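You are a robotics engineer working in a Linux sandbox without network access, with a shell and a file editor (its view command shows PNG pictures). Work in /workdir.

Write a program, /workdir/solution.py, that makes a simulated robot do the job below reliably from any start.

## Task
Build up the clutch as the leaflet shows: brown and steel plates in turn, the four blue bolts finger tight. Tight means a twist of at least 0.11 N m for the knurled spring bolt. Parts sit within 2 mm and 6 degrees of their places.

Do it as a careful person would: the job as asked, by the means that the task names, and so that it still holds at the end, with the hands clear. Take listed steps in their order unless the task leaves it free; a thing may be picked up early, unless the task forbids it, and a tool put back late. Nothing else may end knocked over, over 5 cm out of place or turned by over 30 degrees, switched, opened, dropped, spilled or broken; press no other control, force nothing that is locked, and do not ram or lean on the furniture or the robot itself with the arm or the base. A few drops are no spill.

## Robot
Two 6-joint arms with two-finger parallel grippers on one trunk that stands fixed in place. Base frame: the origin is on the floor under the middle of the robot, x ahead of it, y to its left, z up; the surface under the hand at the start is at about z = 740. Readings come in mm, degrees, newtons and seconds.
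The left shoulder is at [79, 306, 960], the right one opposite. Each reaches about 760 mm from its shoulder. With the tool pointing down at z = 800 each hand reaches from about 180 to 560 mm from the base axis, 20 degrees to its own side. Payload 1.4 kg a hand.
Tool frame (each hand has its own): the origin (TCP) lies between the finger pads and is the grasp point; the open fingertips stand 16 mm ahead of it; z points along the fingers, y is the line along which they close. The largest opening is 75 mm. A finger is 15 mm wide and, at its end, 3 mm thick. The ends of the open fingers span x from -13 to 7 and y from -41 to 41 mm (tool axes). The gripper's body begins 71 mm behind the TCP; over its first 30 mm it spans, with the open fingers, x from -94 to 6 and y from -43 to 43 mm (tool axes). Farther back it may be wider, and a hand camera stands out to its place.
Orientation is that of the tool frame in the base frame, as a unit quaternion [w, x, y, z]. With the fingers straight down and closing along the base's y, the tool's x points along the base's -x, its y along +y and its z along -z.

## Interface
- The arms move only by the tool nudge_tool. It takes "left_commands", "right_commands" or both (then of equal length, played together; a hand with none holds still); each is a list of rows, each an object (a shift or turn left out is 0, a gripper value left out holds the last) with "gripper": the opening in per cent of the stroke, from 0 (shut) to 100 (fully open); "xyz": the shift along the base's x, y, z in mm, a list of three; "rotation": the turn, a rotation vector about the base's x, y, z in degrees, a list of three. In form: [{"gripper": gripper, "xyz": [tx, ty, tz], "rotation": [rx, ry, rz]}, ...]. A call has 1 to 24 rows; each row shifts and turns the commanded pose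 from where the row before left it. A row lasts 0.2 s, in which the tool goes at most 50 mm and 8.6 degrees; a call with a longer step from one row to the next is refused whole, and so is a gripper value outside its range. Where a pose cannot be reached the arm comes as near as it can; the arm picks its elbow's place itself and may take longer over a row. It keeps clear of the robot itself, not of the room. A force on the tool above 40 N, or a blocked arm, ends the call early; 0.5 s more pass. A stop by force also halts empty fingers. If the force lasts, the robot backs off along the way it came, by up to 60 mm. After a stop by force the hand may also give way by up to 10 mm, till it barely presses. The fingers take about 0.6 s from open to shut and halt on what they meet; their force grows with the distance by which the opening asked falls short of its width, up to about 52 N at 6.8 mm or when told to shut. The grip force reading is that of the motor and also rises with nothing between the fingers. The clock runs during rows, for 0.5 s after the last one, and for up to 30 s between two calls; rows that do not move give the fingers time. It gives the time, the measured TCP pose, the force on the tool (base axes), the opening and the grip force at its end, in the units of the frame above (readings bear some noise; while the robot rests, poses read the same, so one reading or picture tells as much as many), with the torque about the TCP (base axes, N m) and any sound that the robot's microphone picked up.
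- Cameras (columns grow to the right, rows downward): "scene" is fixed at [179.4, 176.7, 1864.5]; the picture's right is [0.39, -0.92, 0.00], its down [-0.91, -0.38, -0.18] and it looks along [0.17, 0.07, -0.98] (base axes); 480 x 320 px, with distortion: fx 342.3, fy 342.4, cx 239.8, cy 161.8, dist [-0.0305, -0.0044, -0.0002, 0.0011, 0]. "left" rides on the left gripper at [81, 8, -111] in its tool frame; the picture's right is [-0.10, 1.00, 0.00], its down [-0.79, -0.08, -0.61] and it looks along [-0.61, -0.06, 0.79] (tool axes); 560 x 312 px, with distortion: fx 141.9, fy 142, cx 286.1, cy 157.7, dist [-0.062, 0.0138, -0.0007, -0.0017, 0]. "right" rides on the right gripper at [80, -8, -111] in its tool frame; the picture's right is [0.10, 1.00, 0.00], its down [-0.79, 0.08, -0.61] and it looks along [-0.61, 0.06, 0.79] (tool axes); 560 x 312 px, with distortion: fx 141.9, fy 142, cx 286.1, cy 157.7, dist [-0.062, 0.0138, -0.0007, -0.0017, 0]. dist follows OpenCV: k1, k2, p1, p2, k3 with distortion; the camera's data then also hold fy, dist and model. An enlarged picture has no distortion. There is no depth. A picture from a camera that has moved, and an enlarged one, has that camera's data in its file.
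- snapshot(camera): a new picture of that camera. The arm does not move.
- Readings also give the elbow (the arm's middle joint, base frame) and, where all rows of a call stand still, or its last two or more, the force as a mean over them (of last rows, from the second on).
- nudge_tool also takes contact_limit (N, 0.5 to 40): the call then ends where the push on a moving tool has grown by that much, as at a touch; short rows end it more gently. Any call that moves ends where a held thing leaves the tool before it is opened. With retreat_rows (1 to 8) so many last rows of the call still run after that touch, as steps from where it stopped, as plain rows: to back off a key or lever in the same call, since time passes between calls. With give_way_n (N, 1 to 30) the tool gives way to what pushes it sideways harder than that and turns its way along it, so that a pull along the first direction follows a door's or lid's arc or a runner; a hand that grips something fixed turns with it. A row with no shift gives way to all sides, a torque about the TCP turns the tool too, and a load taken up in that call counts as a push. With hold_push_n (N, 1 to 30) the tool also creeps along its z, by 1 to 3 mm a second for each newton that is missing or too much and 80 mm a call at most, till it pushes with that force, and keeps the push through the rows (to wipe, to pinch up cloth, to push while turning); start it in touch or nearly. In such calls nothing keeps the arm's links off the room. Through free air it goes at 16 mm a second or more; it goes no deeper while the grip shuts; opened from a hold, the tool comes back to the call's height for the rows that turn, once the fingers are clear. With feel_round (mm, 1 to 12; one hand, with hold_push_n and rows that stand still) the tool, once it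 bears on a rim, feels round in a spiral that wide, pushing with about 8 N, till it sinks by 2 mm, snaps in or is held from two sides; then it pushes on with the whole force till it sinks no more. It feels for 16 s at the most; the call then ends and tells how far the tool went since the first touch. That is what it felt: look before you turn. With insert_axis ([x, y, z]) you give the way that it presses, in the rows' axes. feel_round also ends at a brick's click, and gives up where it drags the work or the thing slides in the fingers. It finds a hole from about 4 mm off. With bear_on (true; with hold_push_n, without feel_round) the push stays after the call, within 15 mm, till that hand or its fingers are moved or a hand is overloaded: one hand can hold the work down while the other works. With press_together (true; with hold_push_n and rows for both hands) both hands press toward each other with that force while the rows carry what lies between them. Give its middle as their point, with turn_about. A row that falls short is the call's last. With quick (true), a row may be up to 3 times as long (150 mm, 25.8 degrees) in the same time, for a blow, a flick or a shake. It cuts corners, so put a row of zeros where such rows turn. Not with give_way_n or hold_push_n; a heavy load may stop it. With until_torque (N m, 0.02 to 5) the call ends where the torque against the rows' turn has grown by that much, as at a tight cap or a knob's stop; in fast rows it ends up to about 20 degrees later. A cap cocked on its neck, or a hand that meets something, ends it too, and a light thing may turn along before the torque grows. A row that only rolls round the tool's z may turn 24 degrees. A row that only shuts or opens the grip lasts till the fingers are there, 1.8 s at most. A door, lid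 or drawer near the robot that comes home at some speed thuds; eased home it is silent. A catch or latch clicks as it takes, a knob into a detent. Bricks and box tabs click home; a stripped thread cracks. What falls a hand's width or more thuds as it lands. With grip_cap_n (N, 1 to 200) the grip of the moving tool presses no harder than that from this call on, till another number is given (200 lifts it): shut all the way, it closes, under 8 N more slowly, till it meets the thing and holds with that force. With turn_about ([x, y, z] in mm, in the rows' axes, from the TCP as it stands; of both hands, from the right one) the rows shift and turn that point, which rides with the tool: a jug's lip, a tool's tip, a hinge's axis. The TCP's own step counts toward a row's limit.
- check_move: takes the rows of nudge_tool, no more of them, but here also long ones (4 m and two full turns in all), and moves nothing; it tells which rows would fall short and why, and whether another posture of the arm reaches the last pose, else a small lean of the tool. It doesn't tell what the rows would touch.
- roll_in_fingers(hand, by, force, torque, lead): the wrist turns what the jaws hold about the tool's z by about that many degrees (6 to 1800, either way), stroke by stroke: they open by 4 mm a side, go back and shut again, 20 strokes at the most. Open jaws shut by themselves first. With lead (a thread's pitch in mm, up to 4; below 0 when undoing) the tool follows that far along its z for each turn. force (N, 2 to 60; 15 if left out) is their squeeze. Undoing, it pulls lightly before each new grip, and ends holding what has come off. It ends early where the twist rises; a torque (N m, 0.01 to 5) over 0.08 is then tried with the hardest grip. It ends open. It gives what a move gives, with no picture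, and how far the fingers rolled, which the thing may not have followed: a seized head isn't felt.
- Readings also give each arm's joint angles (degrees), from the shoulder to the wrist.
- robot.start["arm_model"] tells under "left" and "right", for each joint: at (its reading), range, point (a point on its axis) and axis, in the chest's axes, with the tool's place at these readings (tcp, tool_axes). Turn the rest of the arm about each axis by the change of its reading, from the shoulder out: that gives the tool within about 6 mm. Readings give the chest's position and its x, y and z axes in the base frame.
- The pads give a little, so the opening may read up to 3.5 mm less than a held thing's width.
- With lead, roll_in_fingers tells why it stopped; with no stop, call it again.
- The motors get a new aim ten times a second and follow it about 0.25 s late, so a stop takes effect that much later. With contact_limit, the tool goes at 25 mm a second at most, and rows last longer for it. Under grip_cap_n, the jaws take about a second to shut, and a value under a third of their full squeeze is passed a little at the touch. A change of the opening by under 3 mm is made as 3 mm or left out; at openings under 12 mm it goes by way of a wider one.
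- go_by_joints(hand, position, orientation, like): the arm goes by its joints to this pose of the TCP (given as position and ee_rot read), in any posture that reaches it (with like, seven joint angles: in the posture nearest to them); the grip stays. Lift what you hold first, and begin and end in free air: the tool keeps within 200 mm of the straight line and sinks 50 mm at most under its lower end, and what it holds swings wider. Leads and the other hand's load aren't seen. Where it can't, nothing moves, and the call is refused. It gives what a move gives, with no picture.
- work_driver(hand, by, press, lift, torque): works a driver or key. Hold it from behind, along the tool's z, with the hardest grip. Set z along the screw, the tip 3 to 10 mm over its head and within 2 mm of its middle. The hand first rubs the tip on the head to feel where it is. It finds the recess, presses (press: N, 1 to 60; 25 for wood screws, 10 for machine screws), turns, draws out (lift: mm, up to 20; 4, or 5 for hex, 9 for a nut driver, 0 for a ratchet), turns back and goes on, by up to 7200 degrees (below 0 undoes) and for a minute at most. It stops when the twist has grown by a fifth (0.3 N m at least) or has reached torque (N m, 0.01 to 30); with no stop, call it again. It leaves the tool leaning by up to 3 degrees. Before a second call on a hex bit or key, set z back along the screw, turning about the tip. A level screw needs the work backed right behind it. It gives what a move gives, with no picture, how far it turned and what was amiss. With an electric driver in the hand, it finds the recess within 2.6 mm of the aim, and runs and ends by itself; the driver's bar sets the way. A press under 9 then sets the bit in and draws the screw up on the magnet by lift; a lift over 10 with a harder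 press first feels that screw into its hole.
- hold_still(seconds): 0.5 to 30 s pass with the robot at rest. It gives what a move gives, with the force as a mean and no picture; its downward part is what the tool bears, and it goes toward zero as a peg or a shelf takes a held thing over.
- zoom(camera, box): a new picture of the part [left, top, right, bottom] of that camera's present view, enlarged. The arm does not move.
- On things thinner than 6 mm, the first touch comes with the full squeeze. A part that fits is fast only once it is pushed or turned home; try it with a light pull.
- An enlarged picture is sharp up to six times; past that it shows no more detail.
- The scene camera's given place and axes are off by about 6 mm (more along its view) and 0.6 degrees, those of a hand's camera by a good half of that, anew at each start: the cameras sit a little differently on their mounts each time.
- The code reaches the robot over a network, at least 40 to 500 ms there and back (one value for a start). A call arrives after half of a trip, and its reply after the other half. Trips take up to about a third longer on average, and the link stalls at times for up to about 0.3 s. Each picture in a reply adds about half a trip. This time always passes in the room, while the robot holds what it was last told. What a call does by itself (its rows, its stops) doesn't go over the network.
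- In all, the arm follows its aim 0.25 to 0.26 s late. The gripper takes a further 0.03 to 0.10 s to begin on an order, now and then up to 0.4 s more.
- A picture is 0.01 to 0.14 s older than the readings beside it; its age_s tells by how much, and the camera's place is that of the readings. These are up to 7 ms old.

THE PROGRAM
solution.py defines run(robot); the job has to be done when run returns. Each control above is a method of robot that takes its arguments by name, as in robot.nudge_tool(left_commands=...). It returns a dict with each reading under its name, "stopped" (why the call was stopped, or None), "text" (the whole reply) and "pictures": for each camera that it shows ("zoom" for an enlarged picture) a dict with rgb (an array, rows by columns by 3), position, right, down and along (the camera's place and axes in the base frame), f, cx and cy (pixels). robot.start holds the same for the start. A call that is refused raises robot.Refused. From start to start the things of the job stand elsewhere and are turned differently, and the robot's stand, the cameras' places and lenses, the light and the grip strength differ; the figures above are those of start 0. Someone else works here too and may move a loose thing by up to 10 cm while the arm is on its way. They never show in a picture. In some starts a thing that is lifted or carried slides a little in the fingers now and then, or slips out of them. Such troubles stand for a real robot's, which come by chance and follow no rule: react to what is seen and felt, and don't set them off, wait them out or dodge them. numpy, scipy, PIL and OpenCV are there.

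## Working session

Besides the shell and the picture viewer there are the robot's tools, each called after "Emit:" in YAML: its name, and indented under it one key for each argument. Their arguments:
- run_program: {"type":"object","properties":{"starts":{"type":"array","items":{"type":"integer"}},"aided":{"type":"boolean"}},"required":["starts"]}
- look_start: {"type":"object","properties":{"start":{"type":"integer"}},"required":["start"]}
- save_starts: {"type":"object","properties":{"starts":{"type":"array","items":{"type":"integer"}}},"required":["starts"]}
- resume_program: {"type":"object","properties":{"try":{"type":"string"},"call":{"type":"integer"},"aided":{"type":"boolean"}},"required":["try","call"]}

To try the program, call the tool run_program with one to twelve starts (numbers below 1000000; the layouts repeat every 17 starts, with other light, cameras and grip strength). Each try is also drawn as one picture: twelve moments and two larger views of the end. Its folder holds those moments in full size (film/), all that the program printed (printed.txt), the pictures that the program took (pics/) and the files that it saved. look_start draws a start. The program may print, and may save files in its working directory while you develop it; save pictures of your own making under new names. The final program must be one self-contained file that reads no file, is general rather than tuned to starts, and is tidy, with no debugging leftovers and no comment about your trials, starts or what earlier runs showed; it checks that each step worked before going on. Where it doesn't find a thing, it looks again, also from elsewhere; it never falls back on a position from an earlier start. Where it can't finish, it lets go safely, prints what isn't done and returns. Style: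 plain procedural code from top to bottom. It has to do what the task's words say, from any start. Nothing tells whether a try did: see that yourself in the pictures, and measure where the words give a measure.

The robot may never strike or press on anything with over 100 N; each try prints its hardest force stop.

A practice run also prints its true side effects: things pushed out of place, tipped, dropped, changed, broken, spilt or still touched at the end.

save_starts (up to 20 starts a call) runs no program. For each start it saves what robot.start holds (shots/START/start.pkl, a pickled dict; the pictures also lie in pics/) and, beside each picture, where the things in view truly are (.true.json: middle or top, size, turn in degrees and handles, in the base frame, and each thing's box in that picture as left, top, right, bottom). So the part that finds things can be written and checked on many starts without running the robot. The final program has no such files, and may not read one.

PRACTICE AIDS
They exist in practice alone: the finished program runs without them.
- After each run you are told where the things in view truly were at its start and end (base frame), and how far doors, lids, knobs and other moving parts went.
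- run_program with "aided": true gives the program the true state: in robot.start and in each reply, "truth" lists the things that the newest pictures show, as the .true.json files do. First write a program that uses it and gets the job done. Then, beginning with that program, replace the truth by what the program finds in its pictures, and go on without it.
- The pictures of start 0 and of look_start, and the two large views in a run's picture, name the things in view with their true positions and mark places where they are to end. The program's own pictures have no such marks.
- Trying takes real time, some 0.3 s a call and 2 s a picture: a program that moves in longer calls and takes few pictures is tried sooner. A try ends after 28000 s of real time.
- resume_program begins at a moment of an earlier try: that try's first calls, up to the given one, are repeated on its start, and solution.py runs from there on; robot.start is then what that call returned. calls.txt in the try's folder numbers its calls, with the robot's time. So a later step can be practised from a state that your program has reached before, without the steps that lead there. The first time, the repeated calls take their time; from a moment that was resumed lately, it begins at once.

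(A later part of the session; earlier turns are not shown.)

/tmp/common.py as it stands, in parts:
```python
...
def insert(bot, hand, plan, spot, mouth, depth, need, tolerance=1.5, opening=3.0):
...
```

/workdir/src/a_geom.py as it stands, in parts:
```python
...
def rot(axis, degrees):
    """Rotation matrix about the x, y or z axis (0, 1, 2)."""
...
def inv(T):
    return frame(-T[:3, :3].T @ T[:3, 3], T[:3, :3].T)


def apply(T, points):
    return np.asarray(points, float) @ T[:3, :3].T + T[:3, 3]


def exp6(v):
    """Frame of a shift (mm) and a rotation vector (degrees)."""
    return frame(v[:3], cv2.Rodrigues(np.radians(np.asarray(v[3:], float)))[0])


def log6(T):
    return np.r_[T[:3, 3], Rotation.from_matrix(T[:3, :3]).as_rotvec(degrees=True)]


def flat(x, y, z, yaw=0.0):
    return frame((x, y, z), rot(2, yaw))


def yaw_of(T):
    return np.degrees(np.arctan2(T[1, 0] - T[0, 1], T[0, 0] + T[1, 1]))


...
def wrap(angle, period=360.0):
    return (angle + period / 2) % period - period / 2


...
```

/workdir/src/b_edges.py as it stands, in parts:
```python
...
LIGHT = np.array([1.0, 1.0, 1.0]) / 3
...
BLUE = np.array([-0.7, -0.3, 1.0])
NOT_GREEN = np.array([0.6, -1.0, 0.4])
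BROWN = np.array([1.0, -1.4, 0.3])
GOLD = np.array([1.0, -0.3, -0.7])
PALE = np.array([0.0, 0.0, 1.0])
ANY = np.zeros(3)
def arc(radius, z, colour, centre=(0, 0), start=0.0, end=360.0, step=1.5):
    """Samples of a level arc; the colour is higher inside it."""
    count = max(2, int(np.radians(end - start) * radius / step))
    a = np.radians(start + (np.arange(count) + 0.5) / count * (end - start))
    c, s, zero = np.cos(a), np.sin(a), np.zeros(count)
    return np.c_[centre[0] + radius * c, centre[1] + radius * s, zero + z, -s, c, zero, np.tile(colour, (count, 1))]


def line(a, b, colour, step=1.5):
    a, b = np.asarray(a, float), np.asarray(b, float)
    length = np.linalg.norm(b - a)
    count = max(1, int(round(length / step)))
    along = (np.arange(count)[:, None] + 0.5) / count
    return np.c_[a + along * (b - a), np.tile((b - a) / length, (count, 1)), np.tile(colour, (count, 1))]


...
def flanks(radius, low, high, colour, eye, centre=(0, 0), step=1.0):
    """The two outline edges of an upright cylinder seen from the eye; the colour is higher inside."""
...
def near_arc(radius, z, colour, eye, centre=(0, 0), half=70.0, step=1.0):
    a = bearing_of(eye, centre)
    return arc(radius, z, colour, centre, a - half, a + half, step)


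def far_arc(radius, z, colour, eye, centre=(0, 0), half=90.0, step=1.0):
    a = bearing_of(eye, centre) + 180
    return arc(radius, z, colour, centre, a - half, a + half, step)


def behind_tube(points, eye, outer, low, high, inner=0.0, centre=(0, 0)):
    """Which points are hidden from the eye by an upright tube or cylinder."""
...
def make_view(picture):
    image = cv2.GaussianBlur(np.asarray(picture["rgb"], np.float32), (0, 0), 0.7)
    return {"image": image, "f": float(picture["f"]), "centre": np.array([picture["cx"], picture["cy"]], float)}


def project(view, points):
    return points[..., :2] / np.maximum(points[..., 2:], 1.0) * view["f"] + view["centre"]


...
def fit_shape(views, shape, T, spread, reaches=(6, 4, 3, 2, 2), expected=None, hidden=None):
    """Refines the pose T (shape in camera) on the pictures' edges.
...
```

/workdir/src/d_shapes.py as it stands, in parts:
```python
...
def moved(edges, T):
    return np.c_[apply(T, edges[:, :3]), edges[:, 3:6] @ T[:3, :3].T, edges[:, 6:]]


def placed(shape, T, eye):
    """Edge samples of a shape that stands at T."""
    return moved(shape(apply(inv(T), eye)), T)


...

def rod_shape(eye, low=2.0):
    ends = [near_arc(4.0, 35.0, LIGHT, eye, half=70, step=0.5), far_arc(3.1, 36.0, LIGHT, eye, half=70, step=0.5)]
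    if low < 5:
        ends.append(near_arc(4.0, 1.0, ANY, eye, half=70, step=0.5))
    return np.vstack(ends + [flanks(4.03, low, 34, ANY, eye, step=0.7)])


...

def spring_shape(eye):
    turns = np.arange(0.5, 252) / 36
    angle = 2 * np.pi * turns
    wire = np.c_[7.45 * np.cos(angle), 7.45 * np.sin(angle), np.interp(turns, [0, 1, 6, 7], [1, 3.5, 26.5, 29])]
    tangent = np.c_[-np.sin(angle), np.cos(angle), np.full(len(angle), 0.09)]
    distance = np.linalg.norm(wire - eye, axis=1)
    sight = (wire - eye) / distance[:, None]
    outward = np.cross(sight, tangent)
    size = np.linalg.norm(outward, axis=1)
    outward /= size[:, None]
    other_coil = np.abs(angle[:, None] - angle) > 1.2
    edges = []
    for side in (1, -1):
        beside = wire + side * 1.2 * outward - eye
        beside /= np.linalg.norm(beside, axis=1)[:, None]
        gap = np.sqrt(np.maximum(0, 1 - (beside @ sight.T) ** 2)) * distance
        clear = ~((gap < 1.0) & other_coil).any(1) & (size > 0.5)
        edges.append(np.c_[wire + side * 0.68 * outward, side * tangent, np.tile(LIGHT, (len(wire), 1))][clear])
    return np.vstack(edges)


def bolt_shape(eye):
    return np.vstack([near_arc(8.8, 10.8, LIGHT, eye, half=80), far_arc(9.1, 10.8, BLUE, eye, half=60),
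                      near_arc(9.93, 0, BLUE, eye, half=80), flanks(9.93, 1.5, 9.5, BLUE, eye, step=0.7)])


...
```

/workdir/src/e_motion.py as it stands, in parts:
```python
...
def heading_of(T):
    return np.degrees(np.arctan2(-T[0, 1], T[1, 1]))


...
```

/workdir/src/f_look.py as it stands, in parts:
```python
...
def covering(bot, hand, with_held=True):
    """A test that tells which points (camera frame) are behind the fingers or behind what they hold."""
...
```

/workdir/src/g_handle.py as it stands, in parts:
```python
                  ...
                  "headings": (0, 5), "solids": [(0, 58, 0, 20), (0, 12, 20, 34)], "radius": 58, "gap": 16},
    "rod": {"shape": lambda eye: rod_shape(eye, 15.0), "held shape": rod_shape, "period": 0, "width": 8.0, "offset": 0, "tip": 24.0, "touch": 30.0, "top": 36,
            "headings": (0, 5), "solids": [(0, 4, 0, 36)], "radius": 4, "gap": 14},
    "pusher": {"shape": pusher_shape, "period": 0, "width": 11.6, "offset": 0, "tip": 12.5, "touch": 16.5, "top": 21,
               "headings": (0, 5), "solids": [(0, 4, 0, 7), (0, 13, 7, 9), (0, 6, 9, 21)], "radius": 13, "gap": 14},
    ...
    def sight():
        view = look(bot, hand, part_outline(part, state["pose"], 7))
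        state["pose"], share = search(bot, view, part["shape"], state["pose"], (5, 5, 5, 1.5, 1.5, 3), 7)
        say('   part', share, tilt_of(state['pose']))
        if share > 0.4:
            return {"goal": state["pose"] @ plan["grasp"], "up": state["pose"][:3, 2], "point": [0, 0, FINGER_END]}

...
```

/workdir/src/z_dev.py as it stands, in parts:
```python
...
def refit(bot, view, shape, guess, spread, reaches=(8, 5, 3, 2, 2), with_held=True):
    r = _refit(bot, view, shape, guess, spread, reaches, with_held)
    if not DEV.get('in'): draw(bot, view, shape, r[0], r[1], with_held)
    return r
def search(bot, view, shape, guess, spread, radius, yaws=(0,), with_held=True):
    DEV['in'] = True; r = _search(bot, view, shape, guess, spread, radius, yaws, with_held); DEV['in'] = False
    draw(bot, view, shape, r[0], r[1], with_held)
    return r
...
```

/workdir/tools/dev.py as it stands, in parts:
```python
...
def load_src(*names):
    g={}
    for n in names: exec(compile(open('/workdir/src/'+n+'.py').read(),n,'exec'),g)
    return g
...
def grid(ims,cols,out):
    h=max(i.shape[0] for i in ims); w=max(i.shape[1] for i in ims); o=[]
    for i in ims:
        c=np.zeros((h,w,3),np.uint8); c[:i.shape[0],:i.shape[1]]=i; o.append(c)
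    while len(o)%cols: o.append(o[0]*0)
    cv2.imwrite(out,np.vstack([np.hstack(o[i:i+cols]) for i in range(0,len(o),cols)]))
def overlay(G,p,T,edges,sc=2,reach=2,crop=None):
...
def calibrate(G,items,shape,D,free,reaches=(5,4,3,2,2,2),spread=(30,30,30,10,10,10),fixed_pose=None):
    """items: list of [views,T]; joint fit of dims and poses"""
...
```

View /tmp/a.png

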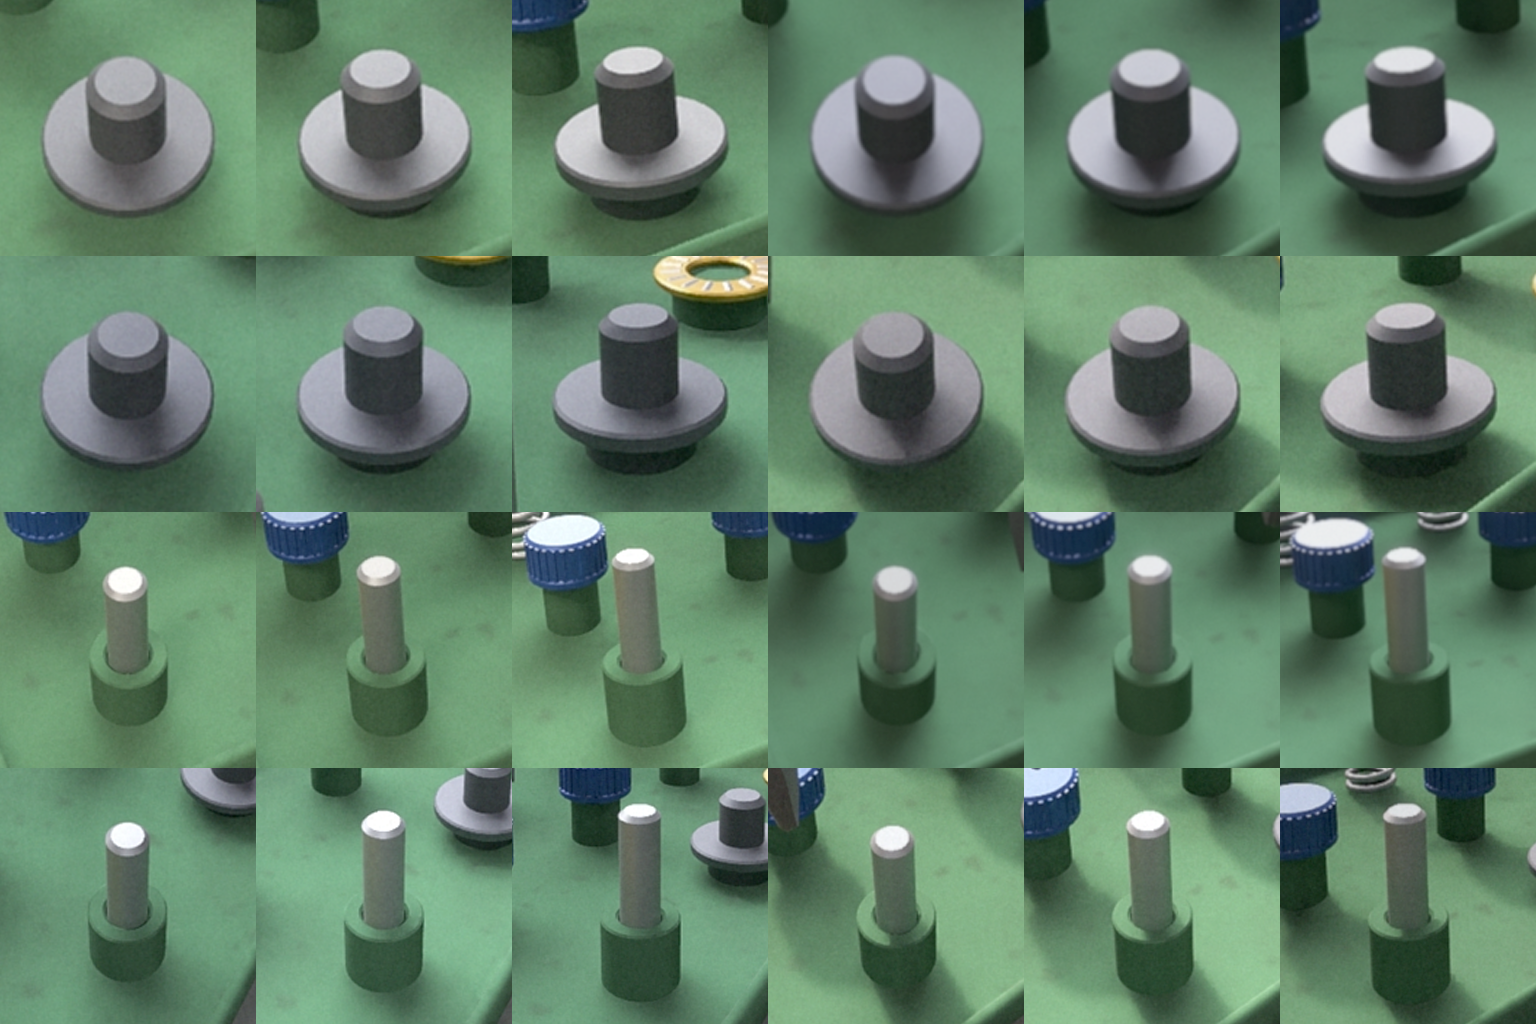

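```bash
cd /workdir && cat > /tmp/c3.py <<'EOF'
import sys; sys.path.insert(0,'/workdir/tools'); from dev import *
G=load_src('a_geom','b_edges','c_arm','d_shapes','e_motion','f_look','g_handle'); globals().update(G)
items=pickle.load(open('/tmp/tray_items.pkl','rb'))
GREEN=np.array([-0.6,1.0,-0.4])
def rounded(hx,hy,r,z,colour,step=3):
    parts=[]
    for k,(a,b) in enumerate(((hx,hy),(hy,hx),(hx,hy),(hy,hx))):
        n=np.vstack([line([a,-(b-r),z],[a,b-r,z],colour,step),arc(r,z,colour,(a-r,b-r),0,90,step)]); parts.append(moved(n,flat(0,0,0,90*k)))
    return np.vstack(parts)
def facing(E,eye): return ((eye-E[:,:3])[:,:2]*np.c_[E[:,4],-E[:,3]]).sum(1)>0
def tray(eye,D):
    lo=rounded(D['hx']-D['lo'],D['hy']-D['lo'],12,D['zl'],GREEN); hi=rounded(D['hx'],D['hy'],D['r'],D['zt'],GREEN)
    return np.vstack([lo[facing(lo,eye)],hi[~facing(hi,eye)]])
def pusher(eye,D):
    fl=np.vstack([far_arc(D['rfo'],D['zfo'],NOT_GREEN,eye),near_arc(D['rfb'],D['zfb'],NOT_GREEN,eye,half=85),near_arc(D['rft'],D['zft'],LIGHT,eye,half=60)])
    return np.vstack([fl[~behind_tube(fl[:,:3],eye,6.8,9,21.5)],near_arc(D['rt'],D['zt_'],LIGHT,eye,half=110,step=.7),near_arc(D['rs'],D['zc'],LIGHT,eye,half=70,step=.7),
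        flanks(D['rs'],10,18.5,-LIGHT,eye,step=.7),near_arc(D['rs'],D['zb'],-LIGHT,eye,half=80,step=.7)])
def rod(eye,D):
    return np.vstack([arc(D['rrt'],36,LIGHT,step=.5),flanks(D['rr'],16,34,NOT_GREEN,eye,step=.7),near_arc(D['rh'],D['zh'],LIGHT,eye,half=70),flanks(D['rh2'],1,11,-LIGHT,eye),near_arc(D['rh2'],D['zh0'],-LIGHT,eye,half=80)])
def bolt(eye,D):
    return np.vstack([near_arc(D['br1'],10.8,LIGHT,eye,half=80),far_arc(D['br2'],10.8,BLUE,eye,half=60),near_arc(D['br'],D['bz'],BLUE,eye,half=80),flanks(D['br'],1.5,9.5,BLUE,eye,step=.7)])
def bearing(eye,D): return np.vstack([far_arc(D['gr'],D['gt'],GOLD,eye),near_arc(D['gr'],D['gb'],GOLD,eye,half=80),near_arc(D['gi'],D['gt'],-GOLD,eye,half=85),far_arc(D['gi'],D['gb'],-GOLD,eye,half=60)])
def washer(eye,D): return np.vstack([far_arc(D['wr'],1.4,LIGHT,eye),near_arc(D['wr'],D['wz'],LIGHT,eye,half=85),near_arc(D['wi'],1.4,-LIGHT,eye,half=85)])
def layout(eye,D):
    P=lambda f,T:placed(lambda e:f(e,D),T,eye)
    return np.vstack([P(bolt,flat(0,y,18.4)) for y in(-78,-26,26,78)]+[P(bearing,flat(-44,-26,11)),P(washer,flat(-44,-78,11)),P(pusher,flat(-44,26,4)),P(rod,flat(-44,78,4)),P(tray,flat(D['x0'],0,0))])
D=dict(hx=70.2,hy=110.2,lo=0,zl=.5,r=12,zt=9,x0=0,rfo=12.7,zfo=8.6,rfb=12.8,zfb=6.4,rft=12.5,zft=8.7,rt=4.5,zt_=21,rs=5.9,zc=19.5,zb=8.7,rrt=3.1,rr=4.03,rh=7.8,zh=13.8,rh2=8,zh0=0,br1=8.8,br2=9.1,br=9.93,bz=0,gr=13,gt=1.7,gb=.2,gi=6.33,wr=13,wz=1.4,wi=6.3)
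its=[[[make_view(p) for p in it['pics']],it['T']] for it in items[::2]]
calibrate(G,its,layout,D,['hx','hy','lo','zl','zt','x0','r'],(8,6,4))
calibrate(G,its,layout,D,list(D),(3,3,2,2))
pickle.dump(D,open('/tmp/D.pkl','wb'))
grid([overlay(G,items[2*k]['pics'][j],its[k][1],layout(inv(its[k][1])[:3,3],D),1.4) for k,j in ((0,0),(4,2),(13,0),(19,2))],2,'/tmp/a.png')
EOF
time python3 /tmp/c3.py
```

```text
inl 0.83 rms 0.53 hx=69.99(0.01) hy=109.62(0.01) lo=0.09(0.01) zl=1.79(0.01) zt=11.09(0.01) x0=0.44(0.01) r=12.70(0.05)
inl 0.86 rms 0.43 hx=69.79(0.01) hy=109.59(0.01) lo=0.09(0.01) zl=2.07(0.02) r=12.79(0.05) zt=11.13(0.01) x0=0.22(0.01) rfo=12.90(0.01) zfo=8.81(0.02) rfb=12.87(0.01) zfb=6.92(0.02) rft=12.55(0.01) zft=8.69(0.02) rt=4.31(0.01) zt_=21.00(0.01) rs=5.73(0.00) zc=19.45(0.01) zb=9.07(0.01) rrt=3.12(0.00) rr=4.00(0.00) rh=7.71(0.02) zh=13.58(0.02) rh2=7.84(0.01) zh0=0.25(0.01) br1=8.89(0.00) br2=9.19(0.01) br=9.83(0.00) bz=-0.09(0.01) gr=13.02(0.01) gt=2.40(0.01) gb=0.92(0.01) gi=6.23(0.01) wr=12.87(0.01) wz=1.12(0.01) wi=6.32(0.01)
real	0m32.041s
user	0m48.935s
sys	0m0.439s
```

View /tmp/a.png

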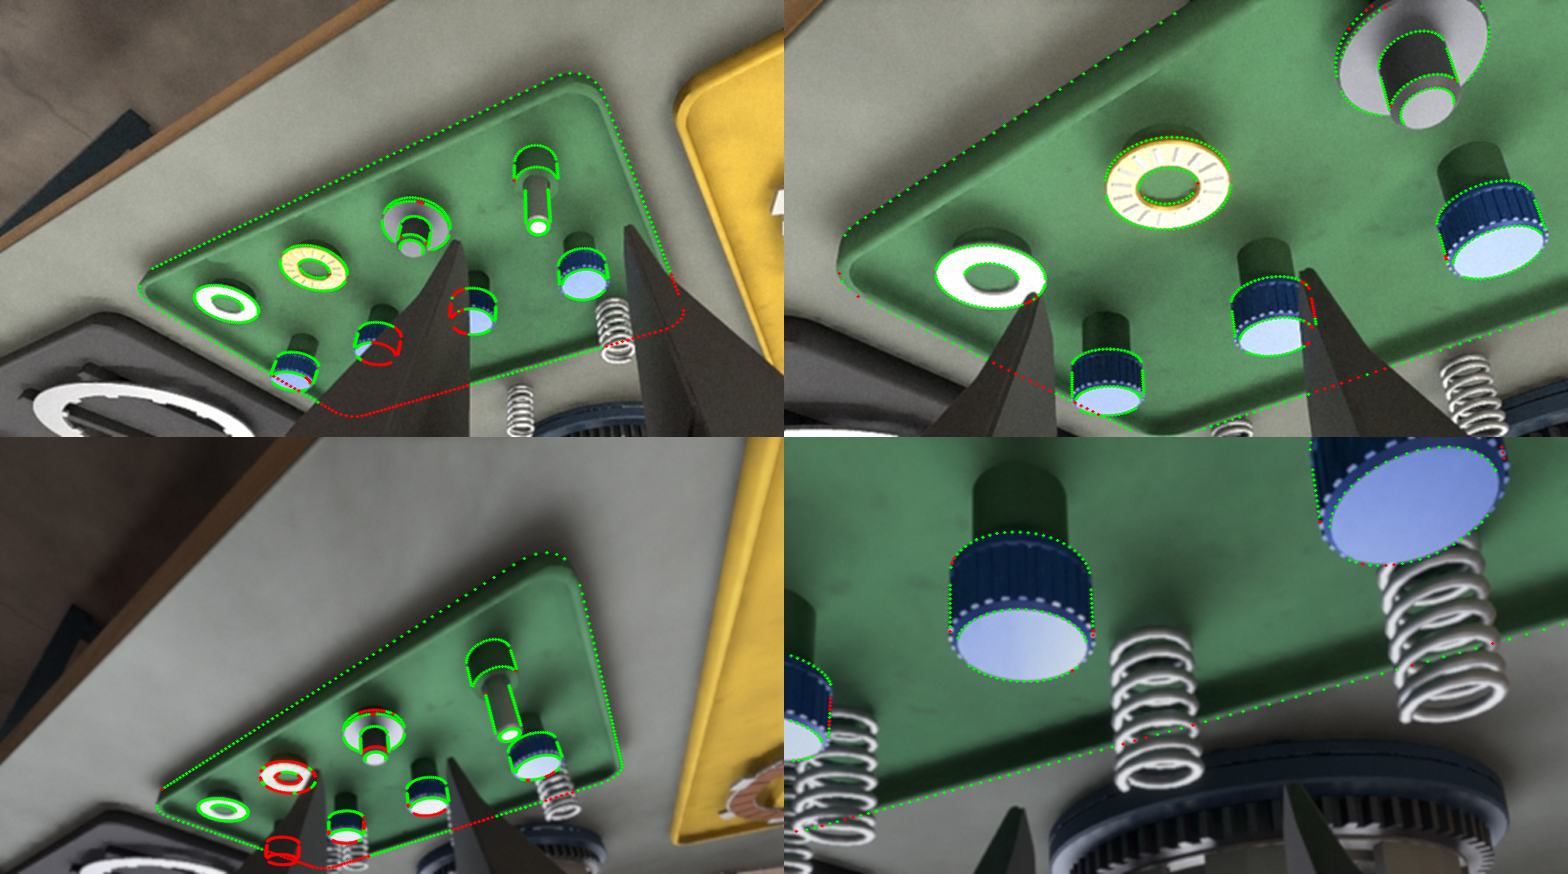

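```bash
cd /workdir && python3 - <<'EOF'
s=open('src/b_edges.py').read()
s=s.replace('GOLD = np.array([1.0, -0.3, -0.7])\n','GREEN = -NOT_GREEN\nWARM = np.array([1.0, -0.2, -0.1])\n')
open('src/b_edges.py','w').write(s)
s=open('src/d_shapes.py').read()
i=s.index('def rod_shape'); j=s.index('def spring_shape')
s=s[:i]+'''def rod_shape(eye):
    return np.vstack([arc(3.12, 36, LIGHT, step=0.5), flanks(4.0, 1.5, 34, ANY, eye, step=0.7), near_arc(4.0, 0.9, ANY, eye, step=0.4)])


def standing_rod_shape(eye):
    return np.vstack([arc(3.12, 36, LIGHT, step=0.5), flanks(4.0, 16, 34, NOT_GREEN, eye, step=0.7), near_arc(7.71, 13.6, LIGHT, eye),
                      flanks(7.84, 1, 11, -LIGHT, eye), near_arc(7.84, 0.25, -LIGHT, eye, half=80)])


def pusher_shape(eye, against=ANY):
    flange = np.vstack([far_arc(12.9, 8.8, against, eye), near_arc(12.87, 6.92, against, eye, half=85), near_arc(12.55, 8.7, LIGHT, eye, half=60)])
    return np.vstack([flange[~behind_tube(flange[:, :3], eye, 6.8, 9, 21.5)], near_arc(4.31, 21, LIGHT, eye, half=110, step=0.7),
                      near_arc(5.73, 19.45, LIGHT, eye, step=0.7), flanks(5.73, 10, 18.5, -LIGHT, eye, step=0.7),
                      near_arc(5.73, 9.07, -LIGHT, eye, half=80, step=0.7)])


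def standing_pusher_shape(eye):
    return pusher_shape(eye, NOT_GREEN)


def bearing_shape(eye):
    return np.vstack([far_arc(12.95, 2.1, WARM, eye), near_arc(12.95, 1.2, WARM, eye, half=80), near_arc(6.3, 2.1, -WARM, eye, half=85)])


def washer_shape(eye):
    return np.vstack([far_arc(12.87, 1.4, WARM, eye), near_arc(12.87, 1.15, WARM, eye, half=85), near_arc(6.32, 1.4, -WARM, eye, half=85)])


'''+s[j:]
s=s.replace('''near_arc(8.8, 10.8, LIGHT, eye, half=80), far_arc(9.1, 10.8, BLUE, eye, half=60),
                      near_arc(9.93, 0, BLUE, eye, half=80), flanks(9.93, 1.5, 9.5, BLUE, eye, step=0.7)])
''','''near_arc(8.89, 10.8, LIGHT, eye, half=80), far_arc(9.19, 10.8, BLUE, eye, half=60),
                      near_arc(9.83, -0.1, BLUE, eye, half=80), flanks(9.83, 1.5, 9.5, BLUE, eye, step=0.7)])


def tray_outline(half_length, half_width, low, high, colour, eye):
    """A tray with rounded corners: its foot on the sides that face the eye, its rim on the others."""
    sides = []
    for k, (a, b) in enumerate([(half_length, half_width), (half_width, half_length)] * 2):
        side = np.vstack([line([a, 12.8 - b, 0], [a, b - 12.8, 0], colour, 2.0), arc(12.8, 0, colour, (a - 12.8, b - 12.8), 0, 90, 2.0)])
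        sides.append(moved(side, flat(0, 0, 0, 90 * k)))
    edges = np.vstack(sides)
    edges[:, 2] = np.where(((eye - edges[:, :3])[:, :2] * np.c_[edges[:, 4], -edges[:, 3]]).sum(1) > 0, low, high)
    return edges


def green_tray_shape(eye):
    return tray_outline(69.8, 109.6, 2.07, 11.13, GREEN, eye)
''')
open('src/d_shapes.py','w').write(s)
s=open('src/g_handle.py').read()
s=s.replace('"shape": lambda eye: rod_shape(eye, 15.0)','"shape": standing_rod_shape').replace('"pusher": {"shape": pusher_shape,','"pusher": {"shape": standing_pusher_shape, "held shape": pusher_shape,')
open('src/g_handle.py','w').write(s)
EOF
cat > /tmp/c4.py <<'EOF'
import sys; sys.path.insert(0,'/workdir/tools'); from dev import *
G=load_src('a_geom','b_edges','c_arm','d_shapes','e_motion','f_look','g_handle'); globals().update(G)
items=pickle.load(open('/tmp/tray_items.pkl','rb'))
S={'rod':(standing_rod_shape,(-44,78,4)),'pusher':(standing_pusher_shape,(-44,26,4)),'bearing':(bearing_shape,(-44,-26,11)),'washer':(washer_shape,(-44,-78,11)),'bolt':(bolt_shape,(0,-26,18.4))}
def layout(eye):
    return np.vstack([placed(bolt_shape,flat(0,y,18.4),eye) for y in(-78,26,78)]+[placed(f,flat(*p),eye) for f,p in S.values()]+[green_tray_shape(eye)])
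rng=np.random.default_rng(0); R={}
for it in items:
    V=[{**make_view(p),'hand':'left','camera':p['camera']} for p in it['pics']]; bot=it['bot']
    T,sh,n,_=fit_shape(V,layout,it['T'],(20,20,20,5,5,5),(4,3,2,2),hidden=covering(bot,'left')); it['T']=T
    W=V[0]['camera']@T
    if it['name'] in S: f,p=S[it['name']]; P=W@flat(*p)
    else:
        f=spring_shape; g=it['pics'][2]['guess']; x=inv(W)@(W@inv(it['pics'][0]['guess'])@g); 
        P,_=search(bot,V[2],f,W@flat(x[0,3],x[1,3],4 if g[2,3]>742 else 0,yaw_of(x)-90),(5,5,.01,.01,.01,10),6)
    g=P@exp6(rng.normal(size=6)*[2,2,2,.7,.7,0])
    E,sh=search(bot,V[2],f,g,(5,5,5,1.5,1.5,3 if f!=spring_shape else 15),7)
    Rh=rot(2,-heading_of(it['pics'][0]['tool']))
    R.setdefault(it['name'],[]).append(np.r_[Rh@(apply(E,[0,0,5])-apply(P,[0,0,5])),log6(inv(P)@E)[3:5],sh])
    for k,nm in ((0,'tray/wide'),(1,'tray/half')):
        E,sh=refit(bot,V[k],green_tray_shape,W@exp6(rng.normal(size=6)*[1.5,1.5,1.5,.7,.7,.7]),(5,5,5,1.5,1.5,3),(10,8,5,3,2,2)); p=(inv(W)@P)[:3,3]
        R.setdefault(nm,[]).append(np.r_[Rh@(apply(E,p)-apply(W,p)),log6(inv(W)@E)[3:5],sh])
pickle.dump(items,open('/tmp/tray_items.pkl','wb'))
for k,v in R.items(): v=np.array(v); print('%-10s'%k,len(v),'mean',v.mean(0).round(2),'sd',v.std(0).round(2),'max',np.abs(v).max(0).round(1)[:5],'min share',v[:,5].min().round(2))
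EOF
time python3 /tmp/c4.py
```

```text
rod        12 mean [-0.25  0.06  0.19  0.18  0.17  0.97] sd [0.3  0.05 0.32 0.17 0.23 0.02] max [0.7 0.2 0.7 0.5 0.5] min share 0.93
tray/wide  81 mean [ 0.83  0.33 -0.27 -0.04  0.03  0.84] sd [1.77 0.92 1.24 0.43 0.73 0.1 ] max [14.2  5.4  8.6  3.1  3.8] min share 0.37
tray/half  81 mean [ 1.03  0.01 -0.72 -0.11 -0.18  0.87] sd [1.36 0.71 0.95 0.42 0.37 0.09] max [7.  4.  5.8 3.6 1.5] min share 0.43
pusher     12 mean [-0.27 -0.    0.09  0.12 -0.19  0.86] sd [0.95 0.07 0.56 0.2  0.2  0.05] max [2.1 0.2 1.  0.5 0.5] min share 0.79
bearing    12 mean [ 2.52 -0.09 -1.73  0.26  0.81  0.82] sd [0.54 0.18 0.41 0.33 0.51 0.01] max [3.8 0.3 2.6 0.9 1.6] min share 0.8
washer     12 mean [ 0.84 -0.03 -0.59 -0.33  0.32  0.97] sd [0.22 0.1  0.35 0.31 0.55 0.03] max [1.3 0.2 1.3 0.8 1.1] min share 0.93
bolt       12 mean [-0.11  0.02  0.12  0.26 -0.01  0.97] sd [0.24 0.04 0.26 0.31 0.4  0.06] max [0.7 0.1 0.7 0.7 0.8] min share 0.8
spring     21 mean [ 1.41 -0.04 -1.84 -0.9  -1.02  0.63] sd [0.75 0.17 1.56 0.33 0.63 0.1 ] max [3.  0.4 5.2 1.5 2.2] min share 0.47
real	0m15.855s
user	0m15.586s
sys	0m0.383s
```

```bash
cd /workdir && cat > /tmp/c5.py <<'EOF'
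import sys; sys.path.insert(0,'/workdir/tools'); from dev import *
G=load_src('a_geom','b_edges','c_arm','d_shapes','e_motion','f_look','g_handle'); globals().update(G)
items=pickle.load(open('/tmp/tray_items.pkl','rb'))
def ring(eye,D): return np.vstack([far_arc(D['r'],D['zt'],WARM,eye),near_arc(D['r'],D['zb'],WARM,eye,half=85),near_arc(D['ri'],D['zi'],-WARM,eye,half=85)])
ims=[]
for name,y,D in (('bearing',-26,dict(r=12.7,zt=2,zb=1.5,ri=6.4,zi=2)),('washer',-78,dict(r=12.85,zt=1.4,zb=1.15,ri=6.3,zi=1.4))):
    its=[[[make_view(it['pics'][2])],it['T']@flat(-44,y,11)] for it in items if it['name']==name]
    calibrate(G,its,ring,D,list(D),(3,3,2,2),spread=(.01,)*6)
its=[]
for it in items:
    if it['name']!='spring': continue
    V=[{**make_view(p),'hand':'left','camera':p['camera']} for p in it['pics']]; W=V[0]['camera']@it['T']; g=it['pics'][2]['guess']; x=inv(it['pics'][0]['guess'])@g
    P,sh=search(it['bot'],V[2],spring_shape,W@flat(x[0,3],x[1,3],4 if g[2,3]>742 else 0,yaw_of(x)),(5,5,.01,.01,.01,30),3,(0,90,180,270))
    print(it['s'],round(sh,2),round(wrap(yaw_of(inv(W)@P)-yaw_of(x))),end=' | ')
    its.append([[V[2]],inv(V[2]['camera'])@P,it['pics'][2]])
def spring(eye,D):
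    turns = np.arange(0.5, 252) / 36; angle = 2 * np.pi * turns
    wire = np.c_[D['r'] * np.cos(angle), D['r'] * np.sin(angle), np.interp(turns, [0, 1, 6, 7], [D['z0'],D['z1'],D['z2'],D['z3']])]
    w0 = np.c_[7.45 * np.cos(angle), 7.45 * np.sin(angle), np.interp(turns, [0, 1, 6, 7], [1, 3.5, 26.5, 29])]
    tangent = np.c_[-np.sin(angle), np.cos(angle), np.full(len(angle), 0.09)]
    distance = np.linalg.norm(w0 - eye, axis=1); sight = (w0 - eye) / distance[:, None]
    outward = np.cross(sight, tangent); size = np.linalg.norm(outward, axis=1); outward /= size[:, None]
    other_coil = np.abs(angle[:, None] - angle) > 1.2; edges = []
    for side in (1, -1):
        beside = w0 + side * 1.2 * outward - eye; beside /= np.linalg.norm(beside, axis=1)[:, None]
        gap = np.sqrt(np.maximum(0, 1 - (beside @ sight.T) ** 2)) * distance
        clear = ~((gap < 1.0) & other_coil).any(1) & (size > 0.5)
        edges.append(np.c_[wire + side * D['w'] * outward, side * tangent, np.tile(LIGHT, (len(wire), 1))][clear])
    return np.vstack(edges)
D=dict(r=7.45,z0=1,z1=3.5,z2=26.5,z3=29,w=.68)
calibrate(G,its,spring,D,list(D),(4,3,3,2,2,2),spread=(3,3,.002,.002,.002,20))
def crop(it,sc=2.6):
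    im=overlay(G,it[2],it[1],spring(inv(it[1])[:3,3],D),sc); u=(project(it[0][0],apply(it[1],[0,0,15]))*sc).astype(int)
    return cv2.getRectSubPix(im,(300,400),(float(u[0]),float(u[1])))[::-1,::-1]
grid([crop(it) for it in its[::2]][:10],5,'/tmp/a.png')
EOF
time python3 /tmp/c5.py
```

```text
inl 0.98 rms 0.37 r=12.75(0.01) zt=2.26(0.02) zb=1.77(0.02) ri=6.46(0.02) zi=2.05(0.03)
inl 0.97 rms 0.37 r=12.77(0.01) zt=1.56(0.02) zb=1.35(0.02) ri=6.44(0.02) zi=1.47(0.03)
4 0.82 33 | 4 0.76 -44 | 4 0.71 18 | 7 0.73 52 | 7 0.73 -26 | 7 0.69 -16 | 7 0.73 -15 | 7 0.69 32 | 7 0.72 31 | 11 0.77 30 | 11 0.76 25 | 11 0.64 29 | 11 0.67 56 | 11 0.49 31 | 11 0.6 22 | 14 0.71 3 | 14 0.68 11 | 14 0.62 19 | 14 0.59 27 | 14 0.58 -4 | 14 0.57 20 | inl 0.79 rms 0.56 r=7.31(0.01) z0=0.43(0.15) z1=3.26(0.14) z2=26.43(0.11) z3=28.78(0.11) w=0.54(0.00)
real	0m6.350s
user	0m6.417s
sys	0m0.224s
```

View /tmp/a.png

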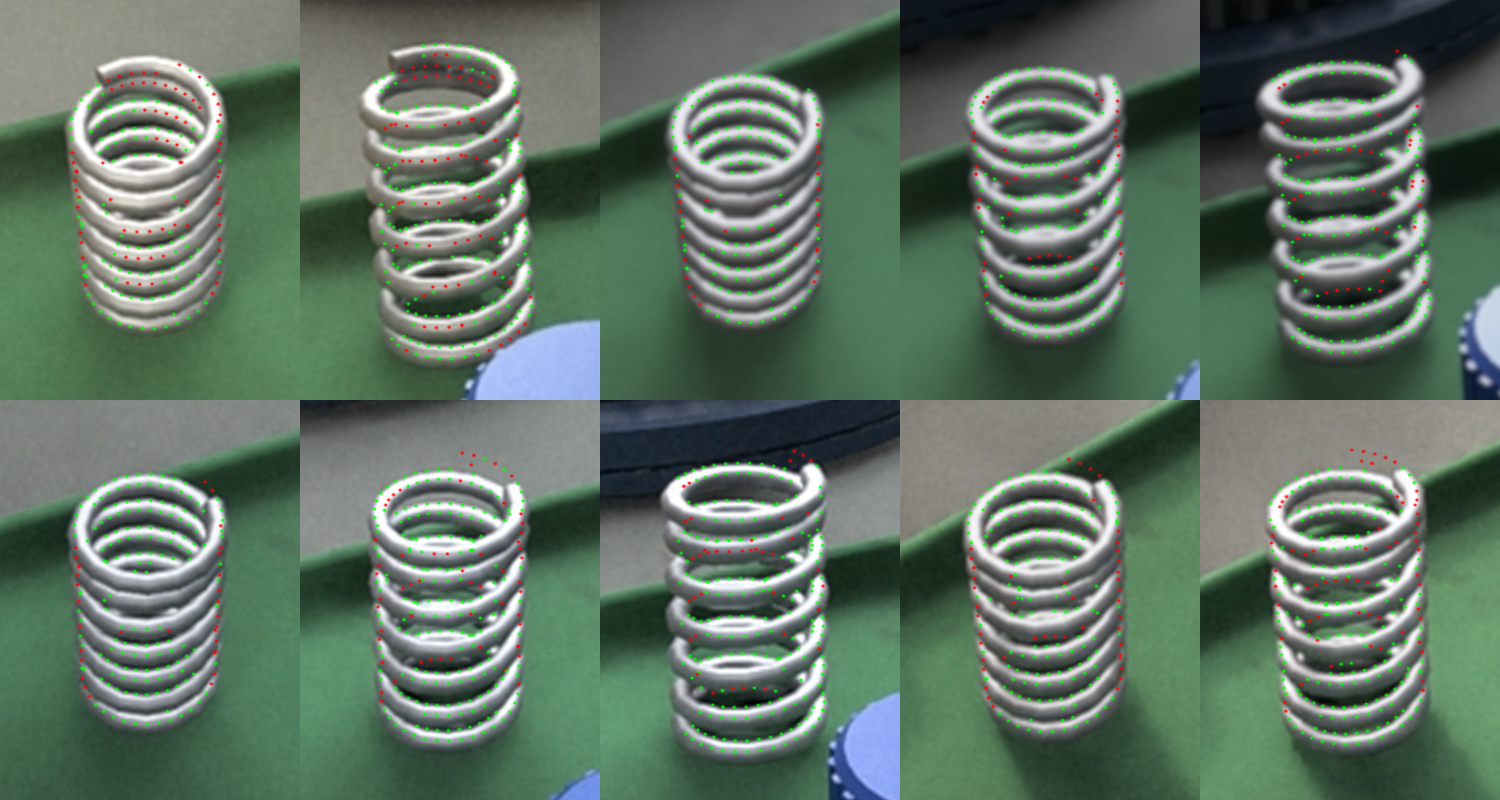

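```bash
cd /workdir; ls; wc -l src/*.py /tmp/common.py /tmp/run*.py
```

```text
build.sh
explore_lib.py
old
pics
runs
shots
solution.py
src
start0
tools
   59 src/a_geom.py
  214 src/b_edges.py
   41 src/c_arm.py
  153 src/d_shapes.py
  118 src/e_motion.py
   81 src/f_look.py
  179 src/g_handle.py
   41 src/z_dev.py
   52 /tmp/common.py
   44 /tmp/run1.py
   58 /tmp/run2.py
   35 /tmp/run3.py
   38 /tmp/run4.py
   29 /tmp/run5.py
    8 /tmp/run6.py
   39 /tmp/run7.py
   27 /tmp/run8.py
 1216 total
```

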